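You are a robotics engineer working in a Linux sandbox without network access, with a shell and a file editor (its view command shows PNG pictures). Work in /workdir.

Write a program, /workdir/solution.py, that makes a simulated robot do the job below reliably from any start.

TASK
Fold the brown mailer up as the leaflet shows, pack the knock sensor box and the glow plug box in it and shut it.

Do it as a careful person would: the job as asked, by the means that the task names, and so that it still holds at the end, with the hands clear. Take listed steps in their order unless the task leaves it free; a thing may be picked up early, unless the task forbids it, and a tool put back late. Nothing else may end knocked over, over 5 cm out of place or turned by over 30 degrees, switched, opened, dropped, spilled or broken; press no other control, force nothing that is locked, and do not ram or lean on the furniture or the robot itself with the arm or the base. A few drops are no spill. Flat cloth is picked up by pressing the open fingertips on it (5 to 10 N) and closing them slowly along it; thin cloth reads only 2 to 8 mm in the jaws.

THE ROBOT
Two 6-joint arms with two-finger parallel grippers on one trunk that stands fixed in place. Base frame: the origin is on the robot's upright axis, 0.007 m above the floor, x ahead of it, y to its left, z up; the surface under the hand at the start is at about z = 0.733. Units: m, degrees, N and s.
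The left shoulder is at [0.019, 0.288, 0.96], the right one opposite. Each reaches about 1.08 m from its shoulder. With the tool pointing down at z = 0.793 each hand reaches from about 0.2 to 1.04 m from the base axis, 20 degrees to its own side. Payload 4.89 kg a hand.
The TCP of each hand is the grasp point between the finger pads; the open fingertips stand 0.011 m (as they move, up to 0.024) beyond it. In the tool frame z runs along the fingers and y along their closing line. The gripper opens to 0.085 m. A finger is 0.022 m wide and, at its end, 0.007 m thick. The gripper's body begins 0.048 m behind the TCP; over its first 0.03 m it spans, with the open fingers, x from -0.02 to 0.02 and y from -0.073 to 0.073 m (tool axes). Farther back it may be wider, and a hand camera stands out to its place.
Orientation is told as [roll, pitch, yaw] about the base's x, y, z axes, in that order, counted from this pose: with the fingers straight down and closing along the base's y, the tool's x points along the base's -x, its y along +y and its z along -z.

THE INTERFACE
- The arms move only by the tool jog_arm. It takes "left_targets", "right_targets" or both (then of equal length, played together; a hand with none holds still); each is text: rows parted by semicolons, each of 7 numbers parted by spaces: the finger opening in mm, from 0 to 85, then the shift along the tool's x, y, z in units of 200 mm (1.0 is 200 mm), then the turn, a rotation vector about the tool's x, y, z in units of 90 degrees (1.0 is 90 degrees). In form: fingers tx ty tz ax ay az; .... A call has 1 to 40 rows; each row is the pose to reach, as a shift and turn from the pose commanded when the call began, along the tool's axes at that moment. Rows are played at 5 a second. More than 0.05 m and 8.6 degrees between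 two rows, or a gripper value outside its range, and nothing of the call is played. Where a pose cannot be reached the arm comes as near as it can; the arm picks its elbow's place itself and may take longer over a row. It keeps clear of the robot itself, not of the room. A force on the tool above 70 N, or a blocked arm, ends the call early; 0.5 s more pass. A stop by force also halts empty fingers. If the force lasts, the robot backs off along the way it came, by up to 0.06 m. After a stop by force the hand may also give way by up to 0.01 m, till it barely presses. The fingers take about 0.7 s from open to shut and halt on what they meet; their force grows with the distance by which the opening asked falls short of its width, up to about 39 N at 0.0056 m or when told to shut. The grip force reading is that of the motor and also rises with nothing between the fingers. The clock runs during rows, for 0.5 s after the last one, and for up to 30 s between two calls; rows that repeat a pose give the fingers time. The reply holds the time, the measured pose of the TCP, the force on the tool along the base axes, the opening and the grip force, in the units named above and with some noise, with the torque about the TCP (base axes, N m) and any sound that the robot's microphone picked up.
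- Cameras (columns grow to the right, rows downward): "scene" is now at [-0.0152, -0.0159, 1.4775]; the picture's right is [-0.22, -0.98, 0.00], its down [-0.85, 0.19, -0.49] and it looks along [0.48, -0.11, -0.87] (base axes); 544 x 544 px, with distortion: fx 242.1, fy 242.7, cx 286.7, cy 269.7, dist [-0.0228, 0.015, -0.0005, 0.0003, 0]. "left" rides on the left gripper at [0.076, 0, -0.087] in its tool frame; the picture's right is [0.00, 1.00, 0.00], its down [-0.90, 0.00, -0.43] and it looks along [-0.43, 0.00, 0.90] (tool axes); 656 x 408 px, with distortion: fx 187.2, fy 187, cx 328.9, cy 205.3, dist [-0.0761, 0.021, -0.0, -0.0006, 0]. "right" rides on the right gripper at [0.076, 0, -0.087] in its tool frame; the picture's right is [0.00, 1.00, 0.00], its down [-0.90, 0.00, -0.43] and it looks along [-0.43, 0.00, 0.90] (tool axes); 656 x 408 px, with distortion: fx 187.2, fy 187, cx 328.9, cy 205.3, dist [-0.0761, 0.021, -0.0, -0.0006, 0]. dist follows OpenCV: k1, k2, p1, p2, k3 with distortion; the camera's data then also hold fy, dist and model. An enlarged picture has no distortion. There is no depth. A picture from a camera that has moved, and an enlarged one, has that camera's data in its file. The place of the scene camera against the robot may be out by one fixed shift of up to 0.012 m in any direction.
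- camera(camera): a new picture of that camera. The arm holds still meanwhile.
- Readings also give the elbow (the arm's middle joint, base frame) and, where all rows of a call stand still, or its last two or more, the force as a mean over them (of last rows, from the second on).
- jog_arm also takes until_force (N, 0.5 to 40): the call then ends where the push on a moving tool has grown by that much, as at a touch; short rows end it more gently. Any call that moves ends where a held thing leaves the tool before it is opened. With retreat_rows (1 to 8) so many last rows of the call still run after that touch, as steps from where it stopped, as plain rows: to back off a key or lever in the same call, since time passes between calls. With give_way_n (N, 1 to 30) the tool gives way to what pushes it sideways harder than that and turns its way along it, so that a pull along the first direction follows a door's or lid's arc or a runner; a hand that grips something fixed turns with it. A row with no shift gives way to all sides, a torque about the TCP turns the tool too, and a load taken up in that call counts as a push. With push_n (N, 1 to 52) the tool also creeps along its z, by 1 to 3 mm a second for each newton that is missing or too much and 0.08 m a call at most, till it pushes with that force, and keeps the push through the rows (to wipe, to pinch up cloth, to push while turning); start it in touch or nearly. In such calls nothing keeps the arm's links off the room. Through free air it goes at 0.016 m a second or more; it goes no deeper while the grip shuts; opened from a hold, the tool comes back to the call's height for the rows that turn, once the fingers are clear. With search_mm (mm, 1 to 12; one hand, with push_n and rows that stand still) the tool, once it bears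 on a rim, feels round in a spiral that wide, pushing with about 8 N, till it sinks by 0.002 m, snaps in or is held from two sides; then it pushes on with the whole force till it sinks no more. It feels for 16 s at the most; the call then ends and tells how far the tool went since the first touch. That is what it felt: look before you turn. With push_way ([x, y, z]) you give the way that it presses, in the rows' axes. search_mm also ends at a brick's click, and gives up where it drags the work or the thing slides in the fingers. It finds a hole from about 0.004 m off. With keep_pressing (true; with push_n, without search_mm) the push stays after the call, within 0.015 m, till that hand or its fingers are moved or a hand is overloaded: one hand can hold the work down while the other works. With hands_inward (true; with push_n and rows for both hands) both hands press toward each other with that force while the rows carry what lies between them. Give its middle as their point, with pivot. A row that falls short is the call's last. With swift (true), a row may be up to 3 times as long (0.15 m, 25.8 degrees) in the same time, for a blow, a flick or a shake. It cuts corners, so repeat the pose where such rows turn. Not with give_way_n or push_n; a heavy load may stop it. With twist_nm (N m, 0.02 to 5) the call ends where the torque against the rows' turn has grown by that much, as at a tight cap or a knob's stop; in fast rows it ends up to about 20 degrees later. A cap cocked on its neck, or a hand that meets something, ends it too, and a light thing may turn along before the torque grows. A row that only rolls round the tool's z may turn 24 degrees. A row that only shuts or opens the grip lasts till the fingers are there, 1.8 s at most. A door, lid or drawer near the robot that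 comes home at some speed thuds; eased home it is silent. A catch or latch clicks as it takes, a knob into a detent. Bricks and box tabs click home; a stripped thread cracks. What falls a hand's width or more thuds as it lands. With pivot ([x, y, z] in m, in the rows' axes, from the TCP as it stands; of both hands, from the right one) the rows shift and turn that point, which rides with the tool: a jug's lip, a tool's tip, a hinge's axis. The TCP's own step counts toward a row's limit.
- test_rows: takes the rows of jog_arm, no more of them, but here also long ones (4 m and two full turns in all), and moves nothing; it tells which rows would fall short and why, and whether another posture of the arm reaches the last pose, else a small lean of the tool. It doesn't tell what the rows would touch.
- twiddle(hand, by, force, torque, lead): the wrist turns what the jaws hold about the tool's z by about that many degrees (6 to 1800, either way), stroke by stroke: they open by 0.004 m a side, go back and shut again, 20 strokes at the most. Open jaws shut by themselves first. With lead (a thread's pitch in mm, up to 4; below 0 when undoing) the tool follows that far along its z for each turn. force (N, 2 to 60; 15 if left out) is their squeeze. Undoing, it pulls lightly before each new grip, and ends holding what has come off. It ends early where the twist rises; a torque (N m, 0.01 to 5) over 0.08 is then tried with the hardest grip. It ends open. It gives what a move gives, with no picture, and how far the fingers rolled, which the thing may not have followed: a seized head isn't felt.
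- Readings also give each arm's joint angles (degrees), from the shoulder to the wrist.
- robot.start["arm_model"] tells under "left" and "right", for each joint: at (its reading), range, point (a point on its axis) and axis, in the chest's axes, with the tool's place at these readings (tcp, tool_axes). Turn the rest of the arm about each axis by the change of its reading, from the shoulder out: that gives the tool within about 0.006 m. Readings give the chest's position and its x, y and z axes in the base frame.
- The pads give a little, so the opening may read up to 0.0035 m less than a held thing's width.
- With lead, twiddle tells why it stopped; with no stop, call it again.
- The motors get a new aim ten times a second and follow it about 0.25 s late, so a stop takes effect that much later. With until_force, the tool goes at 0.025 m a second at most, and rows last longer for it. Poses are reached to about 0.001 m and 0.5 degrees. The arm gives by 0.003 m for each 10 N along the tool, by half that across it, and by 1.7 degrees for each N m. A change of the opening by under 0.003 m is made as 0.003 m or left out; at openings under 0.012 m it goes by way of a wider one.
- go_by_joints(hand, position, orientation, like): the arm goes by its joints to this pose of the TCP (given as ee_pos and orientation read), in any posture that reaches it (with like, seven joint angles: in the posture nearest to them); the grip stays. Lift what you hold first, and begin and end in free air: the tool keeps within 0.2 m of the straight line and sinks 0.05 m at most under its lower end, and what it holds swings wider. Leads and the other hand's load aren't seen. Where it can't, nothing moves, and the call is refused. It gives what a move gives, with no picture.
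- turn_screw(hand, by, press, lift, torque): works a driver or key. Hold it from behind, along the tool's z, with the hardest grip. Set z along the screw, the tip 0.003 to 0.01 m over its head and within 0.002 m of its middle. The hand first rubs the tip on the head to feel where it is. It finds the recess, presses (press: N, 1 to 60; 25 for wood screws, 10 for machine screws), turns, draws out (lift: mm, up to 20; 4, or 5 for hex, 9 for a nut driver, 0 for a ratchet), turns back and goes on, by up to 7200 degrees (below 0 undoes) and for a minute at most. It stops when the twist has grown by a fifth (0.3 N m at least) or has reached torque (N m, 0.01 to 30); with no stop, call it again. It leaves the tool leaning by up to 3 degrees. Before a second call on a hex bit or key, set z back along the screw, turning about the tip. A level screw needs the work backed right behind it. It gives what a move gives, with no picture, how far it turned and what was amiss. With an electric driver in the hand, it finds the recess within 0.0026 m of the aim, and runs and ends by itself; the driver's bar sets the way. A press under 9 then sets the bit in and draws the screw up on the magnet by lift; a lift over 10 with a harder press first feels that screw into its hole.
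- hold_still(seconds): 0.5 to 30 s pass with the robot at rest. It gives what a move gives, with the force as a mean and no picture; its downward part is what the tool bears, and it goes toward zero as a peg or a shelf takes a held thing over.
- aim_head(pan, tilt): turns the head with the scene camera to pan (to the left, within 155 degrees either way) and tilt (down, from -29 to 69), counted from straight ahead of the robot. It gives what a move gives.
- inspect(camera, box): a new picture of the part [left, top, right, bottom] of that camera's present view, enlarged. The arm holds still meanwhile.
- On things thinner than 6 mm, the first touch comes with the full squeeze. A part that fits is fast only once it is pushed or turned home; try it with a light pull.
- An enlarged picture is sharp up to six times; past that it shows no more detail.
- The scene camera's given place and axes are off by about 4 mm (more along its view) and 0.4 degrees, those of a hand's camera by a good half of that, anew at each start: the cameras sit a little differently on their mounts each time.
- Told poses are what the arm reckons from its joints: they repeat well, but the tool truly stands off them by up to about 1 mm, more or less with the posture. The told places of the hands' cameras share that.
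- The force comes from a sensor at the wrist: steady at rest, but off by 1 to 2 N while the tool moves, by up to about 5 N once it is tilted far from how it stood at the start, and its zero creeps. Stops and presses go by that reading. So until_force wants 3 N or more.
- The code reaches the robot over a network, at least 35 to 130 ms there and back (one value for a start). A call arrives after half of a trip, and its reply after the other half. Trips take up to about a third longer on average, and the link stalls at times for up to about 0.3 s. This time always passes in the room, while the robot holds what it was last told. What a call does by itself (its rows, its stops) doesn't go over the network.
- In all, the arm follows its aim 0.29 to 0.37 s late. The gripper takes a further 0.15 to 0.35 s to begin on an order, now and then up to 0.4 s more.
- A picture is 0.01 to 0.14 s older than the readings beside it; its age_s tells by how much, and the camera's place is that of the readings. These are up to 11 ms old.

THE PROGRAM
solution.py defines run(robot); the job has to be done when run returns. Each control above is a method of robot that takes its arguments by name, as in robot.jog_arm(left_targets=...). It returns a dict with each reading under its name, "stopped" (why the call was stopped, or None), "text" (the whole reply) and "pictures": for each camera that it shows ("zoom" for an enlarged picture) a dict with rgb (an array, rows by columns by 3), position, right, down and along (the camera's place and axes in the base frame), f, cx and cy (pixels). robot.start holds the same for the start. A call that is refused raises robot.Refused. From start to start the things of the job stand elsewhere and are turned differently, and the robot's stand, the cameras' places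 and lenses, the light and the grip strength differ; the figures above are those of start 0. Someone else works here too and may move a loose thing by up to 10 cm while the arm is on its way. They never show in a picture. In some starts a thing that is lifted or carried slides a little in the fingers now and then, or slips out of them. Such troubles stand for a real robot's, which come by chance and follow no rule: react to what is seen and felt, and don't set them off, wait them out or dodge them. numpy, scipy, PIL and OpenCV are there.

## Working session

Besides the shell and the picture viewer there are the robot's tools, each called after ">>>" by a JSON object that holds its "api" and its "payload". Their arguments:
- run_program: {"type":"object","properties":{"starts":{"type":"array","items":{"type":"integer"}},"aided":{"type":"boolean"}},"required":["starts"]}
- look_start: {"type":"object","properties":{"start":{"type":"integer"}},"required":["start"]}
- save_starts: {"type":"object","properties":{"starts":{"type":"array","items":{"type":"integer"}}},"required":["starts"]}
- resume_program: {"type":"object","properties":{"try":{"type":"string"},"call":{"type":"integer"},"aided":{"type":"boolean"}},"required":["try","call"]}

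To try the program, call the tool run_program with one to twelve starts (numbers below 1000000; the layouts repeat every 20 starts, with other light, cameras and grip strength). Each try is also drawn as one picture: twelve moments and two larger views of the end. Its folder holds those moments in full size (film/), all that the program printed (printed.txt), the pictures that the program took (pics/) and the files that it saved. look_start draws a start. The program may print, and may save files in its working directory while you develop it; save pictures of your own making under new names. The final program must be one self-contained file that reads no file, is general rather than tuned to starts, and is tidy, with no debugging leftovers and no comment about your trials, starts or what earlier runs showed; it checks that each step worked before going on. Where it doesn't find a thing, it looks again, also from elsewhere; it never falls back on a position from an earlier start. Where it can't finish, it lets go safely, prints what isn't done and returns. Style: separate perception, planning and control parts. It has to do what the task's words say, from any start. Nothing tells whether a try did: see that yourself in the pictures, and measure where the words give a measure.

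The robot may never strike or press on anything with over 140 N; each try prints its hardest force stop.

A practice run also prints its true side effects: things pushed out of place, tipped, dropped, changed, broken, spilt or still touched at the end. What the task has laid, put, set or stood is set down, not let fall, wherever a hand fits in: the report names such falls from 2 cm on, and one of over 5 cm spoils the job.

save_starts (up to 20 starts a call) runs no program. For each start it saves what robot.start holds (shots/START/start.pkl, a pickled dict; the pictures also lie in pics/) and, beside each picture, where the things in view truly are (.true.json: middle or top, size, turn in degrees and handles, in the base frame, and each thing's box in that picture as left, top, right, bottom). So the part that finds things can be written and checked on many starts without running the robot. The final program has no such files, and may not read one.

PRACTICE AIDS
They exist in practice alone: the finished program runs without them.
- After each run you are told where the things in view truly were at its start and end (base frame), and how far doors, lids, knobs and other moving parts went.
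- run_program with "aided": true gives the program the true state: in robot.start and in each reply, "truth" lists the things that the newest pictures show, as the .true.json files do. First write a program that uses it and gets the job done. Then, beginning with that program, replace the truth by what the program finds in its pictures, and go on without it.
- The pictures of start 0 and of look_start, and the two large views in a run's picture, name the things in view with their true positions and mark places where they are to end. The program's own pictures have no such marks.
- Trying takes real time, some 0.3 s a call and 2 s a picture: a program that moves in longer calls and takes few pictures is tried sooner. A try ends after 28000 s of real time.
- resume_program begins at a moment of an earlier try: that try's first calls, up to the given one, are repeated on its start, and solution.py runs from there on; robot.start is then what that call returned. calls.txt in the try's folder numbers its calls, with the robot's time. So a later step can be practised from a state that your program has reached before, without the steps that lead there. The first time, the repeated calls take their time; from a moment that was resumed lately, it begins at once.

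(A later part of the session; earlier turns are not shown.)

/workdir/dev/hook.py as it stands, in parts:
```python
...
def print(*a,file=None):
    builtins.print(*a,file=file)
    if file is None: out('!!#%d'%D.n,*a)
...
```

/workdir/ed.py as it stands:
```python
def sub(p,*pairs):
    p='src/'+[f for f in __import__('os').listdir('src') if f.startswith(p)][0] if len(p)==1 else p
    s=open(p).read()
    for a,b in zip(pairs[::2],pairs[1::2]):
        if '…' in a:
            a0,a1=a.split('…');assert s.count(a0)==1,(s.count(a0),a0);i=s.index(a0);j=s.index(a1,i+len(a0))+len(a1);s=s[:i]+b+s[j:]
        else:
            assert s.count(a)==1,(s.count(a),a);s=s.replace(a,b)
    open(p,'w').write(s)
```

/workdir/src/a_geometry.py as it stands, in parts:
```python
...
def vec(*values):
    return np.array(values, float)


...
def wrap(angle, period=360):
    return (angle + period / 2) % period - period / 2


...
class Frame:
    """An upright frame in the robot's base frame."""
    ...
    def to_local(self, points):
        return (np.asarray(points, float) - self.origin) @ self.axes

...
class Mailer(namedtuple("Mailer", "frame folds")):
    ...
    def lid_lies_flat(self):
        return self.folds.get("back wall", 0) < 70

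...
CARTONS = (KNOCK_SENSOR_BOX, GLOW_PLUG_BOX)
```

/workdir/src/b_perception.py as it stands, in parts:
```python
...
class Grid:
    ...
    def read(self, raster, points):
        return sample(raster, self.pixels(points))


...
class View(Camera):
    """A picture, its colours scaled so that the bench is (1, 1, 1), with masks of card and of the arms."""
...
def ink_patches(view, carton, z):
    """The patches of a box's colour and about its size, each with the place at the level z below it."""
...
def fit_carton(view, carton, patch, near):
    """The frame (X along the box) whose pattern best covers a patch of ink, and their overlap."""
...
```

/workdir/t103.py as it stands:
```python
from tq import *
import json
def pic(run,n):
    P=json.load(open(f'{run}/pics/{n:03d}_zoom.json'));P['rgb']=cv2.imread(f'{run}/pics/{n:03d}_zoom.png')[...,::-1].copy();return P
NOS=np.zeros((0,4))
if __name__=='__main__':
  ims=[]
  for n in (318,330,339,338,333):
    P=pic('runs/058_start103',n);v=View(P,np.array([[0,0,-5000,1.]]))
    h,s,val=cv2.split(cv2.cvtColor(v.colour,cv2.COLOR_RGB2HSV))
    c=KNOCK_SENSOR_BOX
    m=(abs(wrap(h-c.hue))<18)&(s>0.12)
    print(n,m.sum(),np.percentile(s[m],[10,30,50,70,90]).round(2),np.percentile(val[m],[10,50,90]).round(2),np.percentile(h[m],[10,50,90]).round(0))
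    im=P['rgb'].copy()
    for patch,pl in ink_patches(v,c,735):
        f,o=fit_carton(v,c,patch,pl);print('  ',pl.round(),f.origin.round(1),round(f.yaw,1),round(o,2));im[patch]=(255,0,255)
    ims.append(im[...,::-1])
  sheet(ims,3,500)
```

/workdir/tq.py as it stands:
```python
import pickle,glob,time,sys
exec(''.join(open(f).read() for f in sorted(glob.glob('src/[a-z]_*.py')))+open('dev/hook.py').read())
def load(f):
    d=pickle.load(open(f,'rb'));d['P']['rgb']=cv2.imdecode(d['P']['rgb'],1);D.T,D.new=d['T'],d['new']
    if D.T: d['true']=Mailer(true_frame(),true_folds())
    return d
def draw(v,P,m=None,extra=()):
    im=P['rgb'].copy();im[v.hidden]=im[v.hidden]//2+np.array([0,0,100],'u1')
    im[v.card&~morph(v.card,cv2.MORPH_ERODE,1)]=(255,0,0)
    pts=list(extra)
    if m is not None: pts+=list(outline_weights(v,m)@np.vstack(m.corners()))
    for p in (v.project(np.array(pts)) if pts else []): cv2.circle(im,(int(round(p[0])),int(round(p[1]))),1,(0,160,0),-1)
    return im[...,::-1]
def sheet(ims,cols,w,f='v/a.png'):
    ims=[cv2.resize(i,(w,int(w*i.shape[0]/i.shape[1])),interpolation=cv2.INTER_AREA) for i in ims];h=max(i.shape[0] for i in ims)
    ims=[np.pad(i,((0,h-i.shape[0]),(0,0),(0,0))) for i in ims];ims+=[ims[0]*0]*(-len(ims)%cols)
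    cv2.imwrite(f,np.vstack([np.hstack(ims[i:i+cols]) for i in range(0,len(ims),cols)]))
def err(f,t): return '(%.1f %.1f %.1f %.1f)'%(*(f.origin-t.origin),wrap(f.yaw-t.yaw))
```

View /workdir/v/a.png

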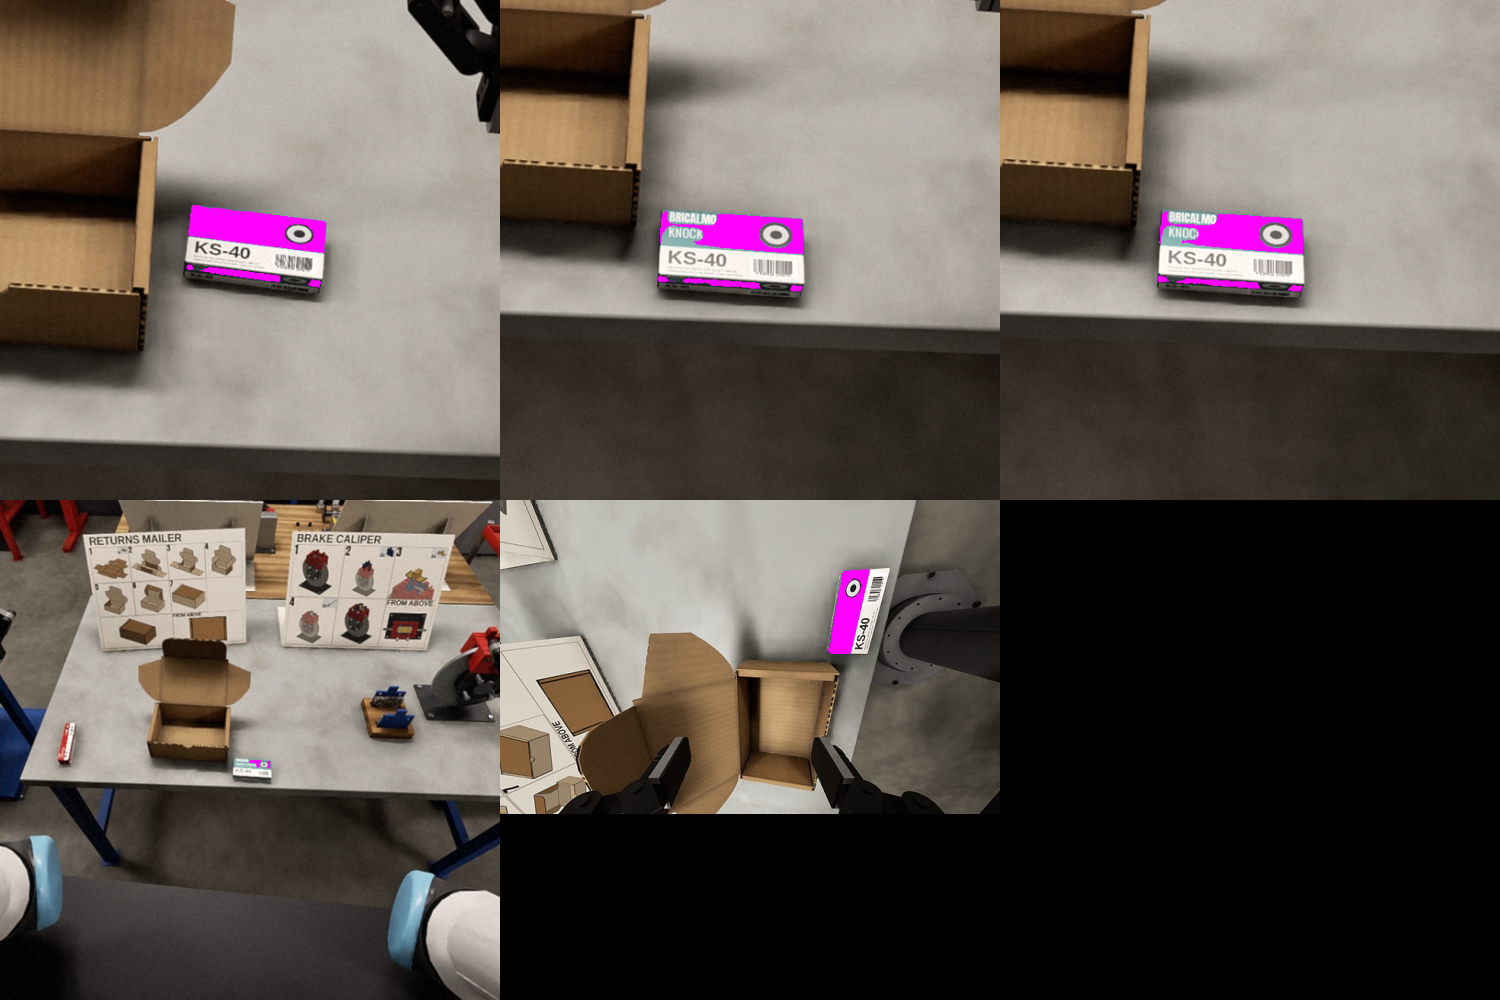

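```bash
cd /workdir && ls -t *.py | head -30 | tr '\n' ' '; grep -l "locate_carton\|fit_carton" *.py; cat dev/hook.py; ls runs | tail -45 | tr '\n' ' '; ls runs/056_start*/ | head -30
```

```text
t103.py solution.py tb.py multi.py mock2.py tc.py mkset.py rr.py rec.py ed.py t4.py t3.py t2.py t1.py tq.py tp.py mock.py fitk.py top.py rect2.py rect.py geo.py mont.py solution.py
t103.py
t3.py
tc.py

# ---------------------------------------------------------------- dev hook
import time,pickle,json,os
np.set_printoptions(precision=1,suppress=True,linewidth=200)
class D: T={};n=0;seen={};new=set();t0=time.time();frame=None;keep=True
def out(*a,files=('log.txt','all.txt')):
    for n in files:
        with open(n,'a') as f: print(*a,file=f)
def _note(r):
    D.new=set()
    for t in r.get('truth') or []: D.T[t['name']]=t;D.new.add(t['name'])
def true_frame():
    m=D.T['brown mailer'];yaw=m['yaw'];M=rot(EZ,yaw)[:2,:2]
    P={'back wall':(0,56.5),'front wall':(0,-56.5),'left outer wall':(-88.2,0),'right outer wall':(88.2,0)}
    A=[(0,0)];B=[vec(*m['centre'][:2])*1000]
    for n in D.new:
        if n[13:] in P: A.append(P[n[13:]]);B.append(vec(*D.T[n]['pivot'][:2])*1000)
    o=(np.array(B)-np.array(A,float)@M.T).mean(0);num=den=0
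    for n in D.new:
        k=n[13:];t=D.T[n]
        for key in('centre','pivot'):
            if key not in t or not n.startswith('brown'): continue
            q=M.T@(vec(*t[key][:2])*1000-o)
            if k.endswith(('er wall','wall top')): num+=q[0]*q[1];den+=q[0]**2
            if k in('back wall','front wall','lid','tuck flap'): num-=q[0]*q[1];den+=q[1]**2
    return Frame((*o,m['foot_top_z'][0]*1000),wrap(yaw+np.degrees(num/(den+3000))+90)-90)
def true_folds():
    return {n[13:].replace('wall top','rim').replace('lid wing','wing').replace('tuck flap','tuck'):t['now'] for n,t in D.T.items() if n.startswith('brown') and 'now' in t}
_call=Arms.call;_init=Arms.__init__
def call(s,control,**k):
    r=_call(s,control,**k);D.n+=1;_note(r)
    extra=[l for l in r['text'].split('\n') if l and not l.startswith(('left_','right_','chest','head ','time_s','left joints allow','right joints allow','stops so far'))]
    if extra and control in('jog_arm','hold_still','go_by_joints'): out('   >> #%d'%D.n,[e[:100] for e in extra])
    if control=='hold_still': log('  rest')
    if control in('camera','inspect') and D.keep:
        P=dict(next(iter(r['pictures'].values())));P['rgb']=cv2.imencode('.png',P['rgb'])[1]
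        pickle.dump(dict(P=P,cam=k['camera'],sph=s.spheres(),T=dict(D.T),new=D.new),open('p%03d.pkl'%D.n,'wb'))
    return r
def init(s,robot):
    if 'arm_model' not in robot.start: robot.start['arm_model']=AM
    _init(s,robot);_note(robot.start);D.arms=s
Arms.call=call;Arms.__init__=init
def log(tag='',files=('all.txt',)):
    s=D.arms;t='';F=true_frame() if D.T else D.frame
    if F is None: return out(tag,'#%d'%D.n,files=files)
    for h in HANDS:
        p,f=s.pose(h).tip(),-s.push(h)@F.axes;o=D.seen.get(h)
        if o is None or np.abs(p-o[0]).max()>.8 or np.abs(f-o[1]).max()>2.5:
            D.seen[h]=(p,f)
            if p[2]<F.origin[2]+230: t+=' %s(%.0f %.0f %.1f)'%(h[0].upper(),*F.to_local(p))+('g%.1f'%s.pose(h).gap if 1<s.pose(h).gap<50 else '')
            t+=('F(%.0f %.0f %.0f)'%tuple(f) if np.abs(f).max()>1.5 else '')
    if D.T:
        for k,v in [(''.join(w[0] for w in n.split()),a) for n,a in sorted(true_folds().items())]+[('x',F.origin[0]),('y',F.origin[1]),('yaw',F.yaw),('tilt',D.T['brown mailer']['tilt'])]:
            if abs(v-D.seen.get(k,0))>=1.5: D.seen[k]=v;t+=' %s=%.0f'%(k,v)
    out(tag,'#%d'%D.n+t,files=files)
AM={'left': {'at': [1.32, 18.45, 0.0, 80.21, 98.67, 90.07, 1.37], 'point': [[0.06, 0.42, 0.0], [0.0568, 0.282, 0.0], [0.0568, 0.282, 0.0], [0.1943, 0.4099, 0.4032], [0.5817, 0.401, 0.3441], [0.5788, 0.274, 0.3441], [0.6788, 0.2719, 0.2442]], 'axis': [[0.0, 0.0, -1.0], [0.023, 0.9997, 0.0], [0.0, 0.0, 0.0], [0.023, 0.9997, 0.0], [-0.023, -0.9997, 0.0], [0.9997, -0.023, 0.0002], [-0.0002, -0.0013, 1.0]], 'tcp': [0.6788, 0.2721, 0.1021]}, 'right': {'at': [10.01, 13.51, 0.0, 86.82, 100.34, 89.99, 10.02], 'point': [[0.06, -0.42, 0.0], [0.036, -0.2841, 0.0], [0.036, -0.2841, 0.0], [0.1566, -0.3958, 0.4132], [0.5363, -0.3288, 0.3429], [0.5142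, -0.2037, 0.3429], [0.6127, -0.1863, 0.2429]], 'axis': [[0.0, 0.0, 1.0], [-0.1739, 0.9848, 0.0], [0.0, 0.0, 0.0], [-0.1739, 0.9848, 0.0], [0.1739, -0.9848, 0.0], [-0.9848, -0.1739, -0.0001], [0.0001, 0.0002, -1.0]], 'tcp': [0.6127, -0.1863, 0.1009]}}
AM={h:{k:np.array(v) for k,v in m.items()} for h,m in AM.items()}

import sys,zlib,base64,builtins
_move=Arms.move;_follow=Eyes.follow;_fit=fit_mailer;_carry_out=Job.carry_out;_jinit=Job.__init__;_steps=Job.steps
def move(s,*a,**k):
    f=sys._getframe(1)
    while f.f_code.co_name in('go','pinch'): f=f.f_back
    try: return _move(s,*a,**k)
    finally:
        D.frame=D.job.mailer and D.job.mailer.frame;log('  '+f.f_code.co_name)
def fit_mailer(*a,**k):
    r=_fit(*a,**k);D.q=r[1];return r
def follow(s,*a):
    m=_follow(s,*a);t='q%.2f'%D.q;ab=lambda n:''.join(w[0] for w in n.split())
    if D.T:
        F=true_frame();T=true_folds();t+=' (%.1f %.1f %.1f|%.1f)'%(*F.to_local(m.frame.origin),wrap(m.frame.yaw-F.yaw))
        t+=''.join(' %s %.0f/%.0f'%(ab(n),m.folds.get(n,0),v) for n,v in T.items() if abs(m.folds.get(n,0)-v)>5)
    else:
        t+=' (%.0f %.0f|%.0f)'%(*m.frame.origin[:2],m.frame.yaw)+''.join(' %s%.0f'%(ab(n),m.folds[n]) for n in a[1])
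    D.look=t;out('  look #%d'%D.n,t,files=('all.txt',));return m
def print(*a,file=None):
    builtins.print(*a,file=file)
    if file is None: out('!!#%d'%D.n,*a)
def carry_out(j,step):
    if STOP and step.what.startswith(STOP): raise SystemExit
    m=j.mailer;b=j.bench
    st=dict(what=step.what,n=D.n,off=j.eyes.offset,m=m and (m.frame.origin,m.frame.yaw,m.folds),holds=j.holds,aim={h:tuple(p) for h,p in j.arms.aim.items()},b=b and (b.inside.astype('i2'),b.room.astype('i2')),T=D.T)
    open('state%03d'%D.n,'wb').write(base64.b64encode(zlib.compress(pickle.dumps(st))))
    out('>',step.what,files=('all.txt',));n=D.n;_carry_out(j,step)
    T=true_folds();out('#%d'%n,step.what.replace('the ',''),'t%.0f'%j.arms.reading['time_s'],'='+','.join('%.0f'%T.get(k,999) for k in step.folds) if T and step.folds else '',D.look)
def jinit(j,robot):
    global STATE
    D.job=j
    if robot.start['time_s']==0: STATE=''
    if STATE:
        st=D.st=pickle.loads(zlib.decompress(base64.b64decode(STATE)));D.n=st['n'];D.T=st['T'] if robot.start.get('truth') else {}
    _jinit(j,robot)
    if STATE:
        j.eyes.offset=st['off'];j.mailer=Mailer(Frame(*st['m'][:2]),st['m'][2]);j.holds=st['holds'];j.arms.aim={h:Pose(*p) for h,p in st['aim'].items()}
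        if st['b']: j.bench=object.__new__(Bench);j.bench.grid=Grid((620,0),(460,600),3);j.bench.inside,j.bench.room=st['b']
def steps(j):
    L=list(_steps(j));return L[[s.what for s in L].index(D.st['what']):] if STATE else L
Arms.move=move;Eyes.follow=follow;Job.carry_out=carry_out;Job.__init__=jinit;Job.steps=steps

def fine(*names):
    T=true_folds();out('     ',' '.join('%s=%.1f'%(''.join(w[0] for w in n.split()),T[n]) for n in names),'g',[('%.1f/%.0f'%(D.arms.pose(h).gap,D.arms.reading[h+'_gripper_force'])) for h in HANDS],files=('all.txt',))

_lc=locate_carton
def locate_carton(view,carton,z):
    f=_lc(view,carton,z);t=D.T.get(carton.name)
    out('  carton #%d'%D.n,'hand' if view.position[2]<1300 else 'head',f and ((Frame(1000*vec(*t['centre']),t['yaw']).to_local(f.origin)[:2].round(1).tolist(),round(wrap(f.yaw-t['yaw'],180))) if t else f.origin),files=('all.txt',));return f
049_start57 049_start62 050_start48 051_start48 052_start21 052_start48 052_start49 052_start55 052_start56 052_start58 052_start59 052_start67 053_start58 054_start67 055_start70 055_start71 055_start72 055_start73 055_start74 055_start75 055_start76 055_start77 055_start78 055_start79 056_start71 056_start80 056_start81 056_start82 056_start83 056_start84 056_start85 056_start86 056_start87 056_start88 057_start81 058_start100 058_start101 058_start102 058_start103 058_start104 058_start105 058_start106 058_start107 058_start108 058_start109 runs/056_start71/:
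all.txt
calls.txt
film
film.png
log.txt
p001.pkl
p003.pkl
p004.pkl
p006.pkl
p008.pkl
p010.pkl
p011.pkl
p017.pkl
p019.pkl
p020.pkl
p021.pkl
p022.pkl
p023.pkl
p025.pkl
p028.pkl
p032.pkl
p033.pkl
p034.pkl
p035.pkl
p036.pkl
p038.pkl
p041.pkl
p045.pkl
p046.pkl
```

```bash
cd /workdir && cat src/a_geometry.py
```

```text
"""Fold the brown mailer, pack the knock sensor box and the glow plug box in it and shut it.

Lengths are in mm, angles in degrees, forces in N. The mailer's frame lies on the bench under
the middle of its base: X toward its right wall, Y toward its lid, Z up.
"""
import re
from collections import namedtuple
from functools import partial

import cv2
import numpy as np
from scipy import ndimage
from scipy.optimize import least_squares, minimize
from scipy.spatial import ConvexHull
from scipy.spatial.transform import Rotation

# =============================================================================================
# Geometry: frames, the robot, the mailer and the boxes
# =============================================================================================

HANDS = ("left", "right")
EX, EY, EZ = np.eye(3)


class Trouble(Exception):
    """A step did not work."""


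def vec(*values):
    return np.array(values, float)


def sin(angle):
    return np.sin(np.radians(angle))


def cos(angle):
    return np.cos(np.radians(angle))


def bearing(x, y):
    return float(np.degrees(np.arctan2(y, x)))


def wrap(angle, period=360):
    return (angle + period / 2) % period - period / 2


def rot(axis, angle):
    return cv2.Rodrigues(np.radians(angle) * np.asarray(axis, float))[0]


def rectangle(x0, x1, y0, y1):
    return [(x0, y0), (x1, y0), (x1, y1), (x0, y1)]


def prism(outline, bottom, top):
    return np.array([(x, y, z) for z in (bottom, top) for x, y in outline], float)


class Frame:
    """An upright frame in the robot's base frame."""

    def __init__(self, origin, yaw):
        self.origin, self.yaw, self.axes = vec(*origin), yaw, rot(EZ, yaw)

    def to_base(self, points):
        return self.origin + np.asarray(points, float) @ self.axes.T

    def to_local(self, points):
        return (np.asarray(points, float) - self.origin) @ self.axes

    def shifted(self, shift):
        return Frame(self.origin + shift, self.yaw)

    def apart(self, other, radius=100):
        """About how far a point at this radius moves from one frame to the other."""
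        turn = np.radians(abs(wrap(other.yaw - self.yaw)))
        return np.linalg.norm((other.origin - self.origin)[:2]) + radius * turn


class Pose(namedtuple("Pose", "tcp axes gap push", defaults=[np.zeros(3)])):
    """A hand's place and tool axes in the base frame, its fingers' opening and the force that it exerts."""

    def shifted(self, shift):
        return Pose(self.tcp + shift, self.axes, self.gap)

    def raised(self, height):
        return self.shifted(height * EZ)

    def drawn_back(self, distance):
        return self.shifted(-distance * self.axes[:, 2])

    def opened(self, gap):
        return self._replace(gap=gap)

    def spin_to(self, other):
        """The rotation vector, in the tool's axes, that leads to another pose."""
        return Rotation.from_matrix(self.axes.T @ other.axes).as_rotvec(degrees=True)

    def tip(self, edge=(0, 0)):
        return self.tcp + self.axes @ vec(*edge, tip_length(self.gap))


def tip_length(gap):
    """How far the fingertips stand beyond the TCP."""
    return np.sqrt(57.49 ** 2 - (gap / 2 - 5.7) ** 2) - 33


def tool(camera, lean=0, toward=0):
    """Axes of a downward tool with its camera at one bearing, its body leaning toward another."""
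    return rot((-sin(toward), cos(toward), 0), lean) @ rot(EZ, camera - 180) @ np.diag([-1.0, 1, -1])


def joint_axes(model, angles):
    """Points (m, from the chest) and directions of an arm's joint axes, and its TCP."""
    turn, shift, points, axes = np.eye(3), np.zeros(3), [], []
    for point, axis, at, angle in zip(model["point"], model["axis"], model["at"], angles):
        points.append(turn @ point + shift)
        axes.append(turn @ axis)
        step = rot(axes[-1], angle - at)
        turn, shift = step @ turn, step @ (shift - points[-1]) + points[-1]
    return np.array(points), np.array(axes), turn @ model["tcp"] + shift


CARD = 3.0                        # thickness; the creases lie in its middle
HALF_X, HALF_Y = 88.2, 56.5       # the base, crease to crease
WALL, RIM, INNER = 63.0, 6.8, 61.5
EAR_X, EAR = 84.8, 52.5
LID, TUCK = 109.4, 56.6
WING_X = 77.1
TOP = WALL + CARD / 2             # height of the creases at the top of the walls
MIDDLE = vec(0, 80, 0)            # of the flat blank

Panel = namedtuple("Panel", "parent crease outward outline")


def cut_panels():
    """The panels of the flat blank, each after the one that it hangs on."""
    lid, tuck = HALF_Y + WALL, HALF_Y + WALL + LID
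    rim, inner = HALF_X + WALL, HALF_X + WALL + RIM
    corner = [(52 + 20 * cos(a), tuck + TUCK - 20 + 20 * sin(a)) for a in (0, 30, 60, 90)]
    panels = {
        "base": Panel(None, (0, 0), (1, 0), rectangle(-HALF_X, HALF_X, -HALF_Y, HALF_Y)),
        "front wall": Panel("base", (0, -HALF_Y), (0, -1), rectangle(-EAR_X, EAR_X, -lid, -HALF_Y)),
        "back wall": Panel("base", (0, HALF_Y), (0, 1), rectangle(-EAR_X, EAR_X, HALF_Y, lid)),
        "lid": Panel("back wall", (0, lid), (0, 1), rectangle(-WING_X, WING_X, lid, tuck)),
        "tuck": Panel("lid", (0, tuck), (0, 1),
                      [(-72, tuck), (72, tuck)] + corner + [(-x, y) for x, y in corner[::-1]]),
    }
    ear = [(0, 3), (EAR, 3), (EAR, 46.5), (26, 61), (0, 61)]
    wing = [(0, 4), (10, 6), (24, 13), (37, 26), (54, 48), (54, 84), (0, 102)]
    for side, s in zip(HANDS, (-1, 1)):
        for name, parent, x, outline in (
                ("front ear", "front wall", EAR_X, [(EAR_X + w, -HALF_Y - h) for w, h in ear]),
                ("back ear", "back wall", EAR_X, [(EAR_X + w, HALF_Y + h) for w, h in ear]),
                ("wing", "lid", WING_X, [(WING_X + w, lid + h) for w, h in wing]),
                ("outer wall", "base", HALF_X, rectangle(HALF_X, rim, -57, 57)),
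                ("rim", side + " outer wall", rim, rectangle(rim, inner, -53, 53)),
                ("inner wall", side + " rim", inner,
                 [(inner, -53), (inner + INNER, -50.5), (inner + INNER, 50.5), (inner, 53)])):
            panels[f"{side} {name}"] = Panel(parent, (s * x, 0), (s, 0), [(s * u, v) for u, v in outline])
    return panels


PANELS = cut_panels()
PRISMS = {name: prism(panel.outline, 0, CARD) for name, panel in PANELS.items()}


class Mailer(namedtuple("Mailer", "frame folds")):
    """Where the mailer lies and how far each panel is folded from flat."""

    def folded(self, folds):
        return Mailer(self.frame, {**self.folds, **folds})

    def lid_lies_flat(self):
        return self.folds.get("back wall", 0) < 70

    def places(self):
        """For each panel, the turn and shift that take it from the flat blank to where it is folded."""
        places = {None: (np.eye(3), np.zeros(3))}
        for name, panel in PANELS.items():
            axes, origin = places[panel.parent]
            crease = vec(*panel.crease, CARD / 2)
            turn = rot((panel.outward[1], -panel.outward[0], 0), self.folds.get(name, 0))
            places[name] = axes @ turn, origin + axes @ (crease - turn @ crease)
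        return places

    def point(self, name, x, y):
        """Where a point of the flat blank has gone, in the mailer's frame."""
        axes, origin = self.places()[name]
        return origin + axes @ (x, y, CARD / 2)

    def corners(self):
        """The corners of every panel in the base frame."""
        places = self.places()
        return [self.frame.to_base(PRISMS[name] @ places[name][0].T + places[name][1]) for name in PANELS]


class Carton(namedtuple("Carton", "name length width height hue")):
    """A box to be packed."""

    def corners(self, frame):
        x, y = self.length / 2, self.width / 2
        return frame.to_base(prism(rectangle(-x, x, -y, y), 0, self.height))


KNOCK_SENSOR_BOX = Carton("knock sensor box", 85, 45, 18, 178)
GLOW_PLUG_BOX = Carton("glow plug box", 105, 24, 21, 358)
CARTONS = (KNOCK_SENSOR_BOX, GLOW_PLUG_BOX)
```

```bash
cd /workdir && cat tc.py mkset.py; ls dev; nproc
```

```text
from tq import *
import tq;R=[];LOG=tq.LOG=[0]
for f,k,off,q,yaw,z in pickle.load(open('dev/cset.pkl','rb')):
    d=load(f);v=View(d['P'],d['sph'],off);c=CARTONS[k]
    fits=[fit_carton(v,c,p,n) for p,n in ink_patches(v,c,z)]
    if not fits: print(f,k,'none');continue
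    fr,o=max(fits,key=lambda e:e[1]);e=Frame(q,yaw).to_local(fr.origin);a=wrap(fr.yaw-yaw,180);R.append((k,e[0],e[1],a,o))
    if abs(e[1])>3.5 or abs(e[0])>5 or abs(a)>4 or o<float(sys.argv[1]): print(f,k,e[:2],'%.1f %.2f'%(a,o),len(fits))
R=np.array(R)
for k in(0,1): r=R[R[:,0]==k];print(k,len(r),'rms',np.sqrt((r[:,1:4]**2).mean(0)),'o',np.percentile(r[:,4],[0,5,50,100]).round(2).tolist())
A=np.array(LOG[1:]);A=A[A[:,0,0]>.55];print(np.percentile(A.reshape(-1,4),[0,5,50,95,100],axis=0).round(2).tolist())
from tq import *
import zlib,base64
L=[]
for dd in sorted(glob.glob('runs/04[0-9]_*')+glob.glob('runs/039_*')+glob.glob('runs/05[2-9]_*')):
    st=sorted(glob.glob(dd+'/state*'))
    if not st: continue
    try: off=pickle.loads(zlib.decompress(base64.b64decode(open(st[-1],'rb').read())))['off']
    except Exception as e: continue
    last={}
    for f in sorted(glob.glob(dd+'/p[0-9]*.pkl')):
        d=pickle.load(open(f,'rb'));P=d['P']
        if d['cam']!='scene' or P['f']<1000 or not d['T']: continue
        c=Camera(dict(P,rgb=cv2.imdecode(P['rgb'],1)),off)
        for k,ct in enumerate(CARTONS):
            if ct.name not in d['new']: continue
            t=d['T'][ct.name];q=1000*vec(*t['centre']);g=c.ground(vec(*c.shape[::-1])/2,q[2]-9)
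            if np.linalg.norm((g-q)[:2])<35 and np.linalg.norm(1000*vec(*d['T']['brown mailer']['centre'])-q)>100:
                key=(k,tuple(t['centre']));last[key]=last.get(key,0)+1
                if last[key]<=2: L.append((f,k,off,q,t['yaw'],1000*d['T']['brown mailer']['foot_top_z'][0]-.7))
pickle.dump(L,open('dev/cset.pkl','wb'));print(len(L))
cset.pkl
e1.py
e10.py
e2.py
e3.py
e4.py
e5.py
e6.py
e7.py
e8.py
e9.py
final058.py
hook.py
lib0.py
ms.py
rec.py
src049
src052
src055
src056
src058
st.py
st_v1.py
x1.py
x2.py
y1.py
y2.py
z1.py
z2.py
z3.py
2
```

```bash
cd /workdir && python3 - <<'E'
from ed import sub
sub('b','''def ink_patches(view, carton, z):''','''def ink_patches(view, carton, z, vivid=VIVID):''',
 '(saturation > 0.3) &','(saturation > vivid) &',
 '''    fits = [fit_carton(view, carton, patch, place) for patch, place in ink_patches(view, carton, near[2])
            if np.linalg.norm(place - near) < 125]''',
 '''    fits = [fit_carton(view, carton, patch, place) for vivid in (VIVID, IN_GLARE)
            for patch, place in ink_patches(view, carton, near[2], vivid) if np.linalg.norm(place - near) < within]''',
 'def locate_carton(view, carton, near):','def locate_carton(view, carton, near, within=125):',
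 '''# =============================================================================================

class Grid:''','''# =============================================================================================

VIVID, IN_GLARE = 0.3, 0.17       # the least saturation of a box's print


class Grid:''')
E
python3 mkset.py
cat > tc2.py <<'E'
from tq import *
R=[]
for f,k,off,q,yaw,z in pickle.load(open('dev/cset.pkl','rb')):
    d=load(f);v=View(d['P'],d['sph'],off);c=CARTONS[k];row=[k]
    for vv in (0.3,0.17):
        fits=[fit_carton(v,c,p,n) for p,n in ink_patches(v,c,z,vv)]
        if not fits: row+=[99,99,99,0];continue
        fr,o=max(fits,key=lambda e:e[1]);e=Frame(q,yaw).to_local(fr.origin);a=wrap(fr.yaw-yaw,180);row+=[e[0],e[1],a,o]
    row+=row[1:5] if row[4]>=row[8] else row[5:9]
    R.append(row)
    if abs(row[10])>3.5 or abs(row[9])>5 or abs(row[11])>4 or row[12]<0.68: print(f,np.round(row,2).tolist())
R=np.array(R)
for k in(0,1):
    for j in (1,5,9): r=R[(R[:,0]==k)&(R[:,j+3]>.64)];print(k,j,len(r),'rms',np.sqrt((r[:,j:j+3]**2).mean(0)).round(2).tolist(),'o',np.percentile(r[:,j+3],[0,5,50,100]).round(2).tolist())
E
time python3 tc2.py; sed -i 's/ink_patches(v,c,735)/ink_patches(v,c,735,0.17)/' t103.py; python3 t103.py
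```

```text
314
runs/040_start22/p033.pkl [0.0, -3.52, 9.06, 18.43, 0.41, -10.46, 11.35, 33.53, 0.4, -3.52, 9.06, 18.43, 0.41]
runs/045_start33/p035.pkl [1.0, -26.4, -1.63, 1.87, 0.46, -32.54, -1.94, 3.49, 0.47, -32.54, -1.94, 3.49, 0.47]
runs/045_start42/p033.pkl [0.0, -8.13, 8.16, 32.69, 0.41, -0.79, 0.2, 1.52, 0.54, -0.79, 0.2, 1.52, 0.54]
runs/047_start62/p034.pkl [0.0, -1.13, 0.55, 1.83, 0.5, -0.48, 0.6, 1.97, 0.54, -0.48, 0.6, 1.97, 0.54]
runs/049_start40/p051.pkl [1.0, -30.79, 0.3, 0.59, 0.56, -28.92, 0.54, 0.85, 0.56, -28.92, 0.54, 0.85, 0.56]
runs/049_start44/p035.pkl [1.0, 25.58, 0.87, 0.38, 0.64, 24.45, 1.16, 0.77, 0.66, 24.45, 1.16, 0.77, 0.66]
runs/049_start62/p035.pkl [0.0, -1.62, 0.65, 1.9, 0.51, -6.34, 6.68, 14.04, 0.46, -1.62, 0.65, 1.9, 0.51]
runs/052_start58/p019.pkl [0.0, 3.66, -3.73, 0.53, 0.71, 3.31, -3.6, -0.33, 0.83, 3.31, -3.6, -0.33, 0.83]
runs/052_start58/p033.pkl [0.0, 3.98, -3.91, -0.04, 0.7, 3.37, -3.57, -0.35, 0.83, 3.37, -3.57, -0.35, 0.83]
runs/056_start80/p037.pkl [1.0, 4.99, -2.35, 0.01, 0.93, 5.15, -2.15, -0.2, 0.94, 5.15, -2.15, -0.2, 0.94]
runs/056_start82/p035.pkl [0.0, -10.6, 11.56, 33.07, 0.38, -38.92, -0.87, 0.41, 0.37, -10.6, 11.56, 33.07, 0.38]
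runs/056_start84/p035.pkl [1.0, 22.5, -1.2, -0.0, 0.6, 21.43, -0.7, 0.21, 0.61, 21.43, -0.7, 0.21, 0.61]
0 1 151 rms [1.71, 1.52, 0.51] o [0.7, 0.73, 0.81, 0.9]
0 5 151 rms [1.79, 1.51, 0.46] o [0.75, 0.79, 0.83, 0.9]
0 9 151 rms [1.77, 1.5, 0.44] o [0.75, 0.79, 0.83, 0.9]
1 1 155 rms [2.77, 1.19, 1.05] o [0.64, 0.83, 0.93, 0.98]
1 5 155 rms [2.48, 1.18, 0.9] o [0.66, 0.88, 0.94, 0.97]
1 9 155 rms [2.49, 1.18, 0.94] o [0.66, 0.88, 0.94, 0.98]
318 5939 [0.2 0.3 0.5 0.6 0.6] [0.2 0.8 1.1] [174. 183. 187.]
   [530. -45. 735.] [522.1 -46.7 735. ] 266.1 0.79
330 6379 [0.2 0.2 0.3 0.4 0.4] [0.3 1.  1.2] [176. 186. 190.]
   [436. -37. 735.] [427.8 -39.9 735. ] 270.7 0.79
339 6441 [0.2 0.2 0.3 0.4 0.4] [0.3 1.  1.2] [177. 185. 190.]
   [435. -37. 735.] [427.8 -40.  735. ] 270.6 0.8
338 702 [0.1 0.2 0.2 0.3 0.4] [0.  0.9 1.2] [169. 186. 192.]
   [440. -42. 735.] [427.7 -39.1 735. ] 271.0 0.55
333 3423 [0.2 0.4 0.7 0.8 0.8] [0.5 0.7 1. ] [182. 183. 186.]
   [446. -46. 735.] [436.2 -44.2 735. ] 271.4 0.86
real	0m48.395s
user	0m47.061s
sys	0m1.837s
```

```bash
cd /workdir && cat > tc3.py <<'E'
from tq import *
import zlib,base64
R=[];RK=[];PK=[]
for dd in sorted(glob.glob('runs/049_*')+glob.glob('runs/05[2-7]_*')):
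    st=sorted(glob.glob(dd+'/state*'))
    if not st: continue
    off=pickle.loads(zlib.decompress(base64.b64decode(open(st[-1],'rb').read())))['off']
    seen=set()
    for f in sorted(glob.glob(dd+'/p[0-9]*.pkl')):
        d=pickle.load(open(f,'rb'));P=d['P']
        if not d['T'] or 'dist' in P and np.any(P['dist']): continue
        if d['cam']=='scene' and P['f']>700: continue
        d=load(f);F=d['true'].frame;z=F.origin[2]-.7
        v=None
        for k,c in enumerate(CARTONS):
            t=d['T'].get(c.name)
            if not t: continue
            q=1000*vec(*t['centre']);inside=abs(F.to_local(q)[:2]).max()<70
            if d['cam']=='scene':
                key=(k,tuple(np.round(q/5)),d['true'].lid_lies_flat())
                if inside or c.name not in d['new'] or key in seen: continue
                seen.add(key);v=v or View(d['P'],d['sph'],off);row=[]
                for vv in (.3,.17):
                    pl=sorted([p for _,p in ink_patches(v,c,z,vv)],key=lambda p:np.linalg.norm(p-F.origin))
                    rk=[i for i,p in enumerate(pl) if np.linalg.norm((p-q)[:2])<50];row+=[rk[0] if rk else -1,len(pl)]
                RK.append([k]+row)
                if row[2] not in(0,1): print('rank',f,k,row)
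            else:
                v=v or View(d['P'],d['sph'])
                if not d['true'].lid_lies_flat() and d['true'].folds.get('lid',0)<10 and d['true'].folds.get('right rim',0)>70 and np.linalg.norm((v.position-F.origin)[:2])<170:
                    r=[any(abs(x)<75 and abs(y)<55 for x,y,_ in [F.to_local(p) for _,p in ink_patches(v,c,z+3,vv)]) for vv in(.3,.17)]
                    PK.append((k,inside,*r))
                    if r[1]!=inside: print('packed',f,k,inside,r)
                if inside or np.linalg.norm((v.position-q)[:2])>130 or v.position[2]>z+260: continue
                row=[k]
                for vv in (0.3,0.17):
                    fits=[fit_carton(v,c,p,n) for p,n in ink_patches(v,c,z,vv) if np.linalg.norm(n-q)<125]
                    if not fits: row+=[99,99,99,0];continue
                    fr,o=max(fits,key=lambda e:e[1]);e=Frame(q,t['yaw']).to_local(fr.origin);a=wrap(fr.yaw-t['yaw'],180);row+=[e[0],e[1],a,o]
                R.append(row)
                if abs(row[6])>3 or abs(row[5])>5 or abs(row[7])>4 or row[8]<0.74: print(f,np.round(row,2).tolist())
R=np.array(R)
for k in(0,1):
    for j in (1,5): r=R[(R[:,0]==k)&(R[:,j+3]>.64)];print(k,j,len(r),'rms',np.sqrt((r[:,j:j+3]**2).mean(0)).round(2).tolist(),'o',np.percentile(r[:,j+3],[0,5,50,100]).round(2).tolist())
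from collections import Counter
print(sorted(Counter((r[0],r[1],r[3]) for r in RK).items()));print(Counter(PK))
E
time python3 tc3.py
```

```text
rank runs/052_start21/p083.pkl 0 [-1, 0, -1, 0]
runs/052_start21/p238.pkl [0.0, 23.41, 6.2, 76.72, 0.12, 18.87, 24.27, -72.3, 0.18]
runs/052_start21/p258.pkl [1.0, -2.55, 0.63, -0.19, 0.18, -4.86, 14.62, 20.72, 0.29]
runs/052_start48/p279.pkl [0.0, 9.58, 28.31, -52.22, 0.19, -1.67, 2.07, -0.44, 0.58]
runs/052_start48/p299.pkl [1.0, -15.47, 1.62, 1.98, 0.27, -7.62, 1.97, 1.76, 0.34]
runs/052_start49/p249.pkl [0.0, 99.0, 99.0, 99.0, 0.0, -25.18, -10.7, -40.59, 0.24]
runs/052_start49/p269.pkl [1.0, 0.43, 4.57, -8.21, 0.23, 18.2, -1.51, 0.62, 0.36]
runs/052_start55/p256.pkl [0.0, 99.0, 99.0, 99.0, 0.0, -6.17, -2.73, -41.47, 0.23]
runs/052_start55/p276.pkl [1.0, -1.08, 0.99, 1.17, 0.72, -6.1, 0.64, 0.28, 0.81]
runs/052_start56/p261.pkl [1.0, -0.09, 3.12, 3.67, 0.3, 55.21, 1.41, -1.07, 0.46]
rank runs/052_start59/p106.pkl 1 [-1, 3, -1, 3]
runs/052_start59/p246.pkl [0.0, -26.71, 3.81, 0.72, 0.26, 0.41, 3.43, 0.04, 0.63]
runs/052_start59/p266.pkl [1.0, 1.91, 6.51, -5.86, 0.21, -33.7, 1.41, 3.76, 0.32]
runs/052_start67/p026.pkl [1.0, -16.03, -0.48, 2.65, 0.33, -24.29, -1.47, 1.73, 0.51]
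runs/055_start70/p026.pkl [0.0, 99.0, 99.0, 99.0, 0.0, -24.83, -19.24, -43.25, 0.21]
runs/055_start70/p241.pkl [0.0, 99.0, 99.0, 99.0, 0.0, -5.84, -0.92, -33.39, 0.2]
runs/055_start70/p261.pkl [1.0, -2.35, 9.49, 13.54, 0.27, 33.64, 1.12, -2.12, 0.36]
runs/055_start71/p026.pkl [0.0, 16.66, 26.64, -70.42, 0.15, -48.81, 40.24, -42.07, 0.25]
runs/055_start71/p048.pkl [0.0, 18.06, 22.64, -69.41, 0.15, -38.86, -9.24, 38.92, 0.27]
runs/055_start71/p070.pkl [0.0, 19.16, 25.24, -69.34, 0.15, -27.35, 1.4, 46.41, 0.26]
runs/055_start71/p092.pkl [0.0, 17.14, -13.99, 75.35, 0.14, -26.58, 2.51, 25.06, 0.28]
runs/055_start71/p114.pkl [0.0, 17.41, 26.63, -68.45, 0.15, -25.76, 1.67, 46.29, 0.25]
runs/055_start72/p280.pkl [0.0, 99.0, 99.0, 99.0, 0.0, -31.32, 1.98, 4.84, 0.25]
runs/055_start72/p300.pkl [1.0, -5.75, -1.39, 0.03, 0.3, -2.11, -0.07, 1.72, 0.34]
runs/055_start73/p232.pkl [0.0, -61.98, 33.99, -22.5, 0.15, -49.1, 2.95, -0.5, 0.41]
runs/055_start73/p245.pkl [0.0, -42.9, 3.32, -2.71, 0.26, -3.78, 2.74, 0.38, 0.73]
runs/055_start74/p038.pkl [1.0, -32.91, 2.28, 1.41, 0.34, -23.56, 3.15, 1.14, 0.57]
runs/055_start74/p303.pkl [0.0, 99.0, 99.0, 99.0, 0.0, -2.97, -2.3, -35.23, 0.23]
runs/055_start74/p323.pkl [1.0, -22.52, 3.14, -0.48, 0.3, -20.15, 3.63, 1.52, 0.39]
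runs/055_start75/p270.pkl [0.0, -5.4, 2.26, 0.44, 0.31, -5.43, 2.04, -0.34, 0.63]
runs/055_start76/p249.pkl [1.0, -5.4, 2.86, 3.2, 0.31, 38.68, 2.4, 0.95, 0.43]
runs/055_start77/p258.pkl [1.0, -2.32, 4.71, -1.75, 0.23, -1.53, 4.0, -1.79, 0.33]
runs/055_start78/p255.pkl [0.0, 21.38, 14.06, 89.5, 0.14, -38.85, -1.23, 4.02, 0.28]
rank runs/055_start79/p124.pkl 1 [-1, 2, -1, 3]
runs/055_start79/p268.pkl [0.0, -56.7, 26.41, -20.6, 0.22, -33.6, -1.03, 0.98, 0.49]
runs/055_start79/p288.pkl [1.0, 6.14, 16.99, -25.92, 0.17, -36.48, -1.53, 0.26, 0.35]
runs/055_start79/p301.pkl [1.0, -0.47, -8.55, 9.83, 0.29, 11.52, -2.14, 1.58, 0.35]
runs/056_start71/p297.pkl [0.0, 15.73, 30.46, -69.01, 0.15, -26.71, -0.35, 35.58, 0.25]
runs/056_start71/p317.pkl [1.0, -30.48, -1.45, 1.04, 0.38, -50.56, 9.19, 1.56, 0.56]
runs/056_start80/p277.pkl [0.0, -21.81, 1.77, -83.14, 0.13, -17.0, -15.62, -33.59, 0.26]
rank runs/056_start81/p086.pkl 0 [-1, 0, -1, 0]
runs/056_start81/p249.pkl [0.0, 20.66, 14.88, -60.97, 0.13, 21.81, 8.84, -85.08, 0.17]
runs/056_start81/p269.pkl [1.0, 1.41, 0.58, 0.77, 0.24, 0.22, 1.98, 2.8, 0.39]
runs/056_start82/p129.pkl [1.0, -1.63, 4.49, 0.49, 0.9, -0.76, 4.07, 0.74, 0.92]
runs/056_start82/p309.pkl [1.0, 0.7, 13.54, -11.46, 0.24, -33.41, 4.41, 1.22, 0.37]
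runs/056_start83/p252.pkl [0.0, 20.67, 7.67, -86.0, 0.15, 20.0, 10.36, -89.03, 0.21]
runs/056_start83/p272.pkl [1.0, -22.51, 0.48, -0.61, 0.3, -21.64, 1.57, 2.02, 0.38]
runs/056_start84/p237.pkl [0.0, -1.63, 1.55, 0.04, 0.39, -1.56, 1.35, 0.07, 0.67]
runs/056_start84/p257.pkl [1.0, -0.44, 7.95, -5.33, 0.29, -0.1, 4.03, 1.04, 0.36]
runs/056_start84/p272.pkl [1.0, -0.72, 6.41, -2.68, 0.3, -1.06, 5.08, -0.57, 0.38]
runs/056_start85/p025.pkl [0.0, 99.0, 99.0, 99.0, 0.0, -34.12, -8.55, -40.49, 0.22]
runs/056_start85/p038.pkl [1.0, -2.21, 3.85, 0.63, 0.56, -1.36, 3.35, 0.37, 0.86]
runs/056_start85/p293.pkl [0.0, -12.19, -11.61, -55.74, 0.15, -0.9, 3.91, -23.85, 0.28]
runs/056_start85/p313.pkl [1.0, -2.42, 4.59, -1.23, 0.28, 18.16, 3.28, 0.36, 0.4]
runs/056_start85/p327.pkl [1.0, -1.72, 8.83, -8.16, 0.28, 11.97, 2.87, 1.28, 0.39]
runs/056_start85/p341.pkl [1.0, -2.2, 7.88, -6.51, 0.28, -2.28, 3.92, -0.52, 0.44]
runs/056_start86/p242.pkl [0.0, -20.67, 0.85, 1.5, 0.29, 0.43, 1.53, 1.62, 0.65]
runs/056_start86/p253.pkl [0.0, -4.07, 14.08, 24.34, 0.24, -14.26, 1.38, 2.57, 0.47]
runs/056_start86/p273.pkl [1.0, 0.08, 9.2, -9.4, 0.19, -29.51, 0.12, 2.55, 0.37]
runs/056_start87/p025.pkl [1.0, -17.56, -2.56, 3.21, 0.4, -4.06, -2.68, 1.13, 0.57]
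runs/056_start87/p253.pkl [0.0, -16.5, 5.47, -70.82, 0.12, 5.0, -1.0, -0.13, 0.5]
runs/056_start87/p273.pkl [1.0, -17.75, -2.09, 3.02, 0.27, 0.12, -1.92, 0.41, 0.64]
runs/056_start88/p281.pkl [0.0, 19.6, 15.41, -70.03, 0.16, -1.66, 0.25, -0.08, 0.49]
runs/056_start88/p301.pkl [1.0, -27.6, 1.57, 1.1, 0.26, -13.2, 1.7, 0.94, 0.35]
0 1 9 rms [2.6, 1.1, 0.94] o [0.64, 0.67, 0.79, 0.82]
0 5 16 rms [2.26, 1.68, 0.67] o [0.65, 0.66, 0.82, 0.86]
1 1 10 rms [1.73, 2.01, 1.08] o [0.72, 0.73, 0.85, 0.9]
1 5 14 rms [2.1, 1.85, 0.77] o [0.64, 0.73, 0.92, 0.94]
[((0, -1, -1), 2), ((0, -1, 0), 1), ((0, 0, 0), 88), ((1, -1, -1), 2), ((1, 0, 0), 88)]
Counter({(0, np.True_, True, True): 68, (1, np.False_, False, False): 34, (1, np.True_, True, True): 34})
real	0m29.306s
user	0m27.895s
sys	0m1.559s
```

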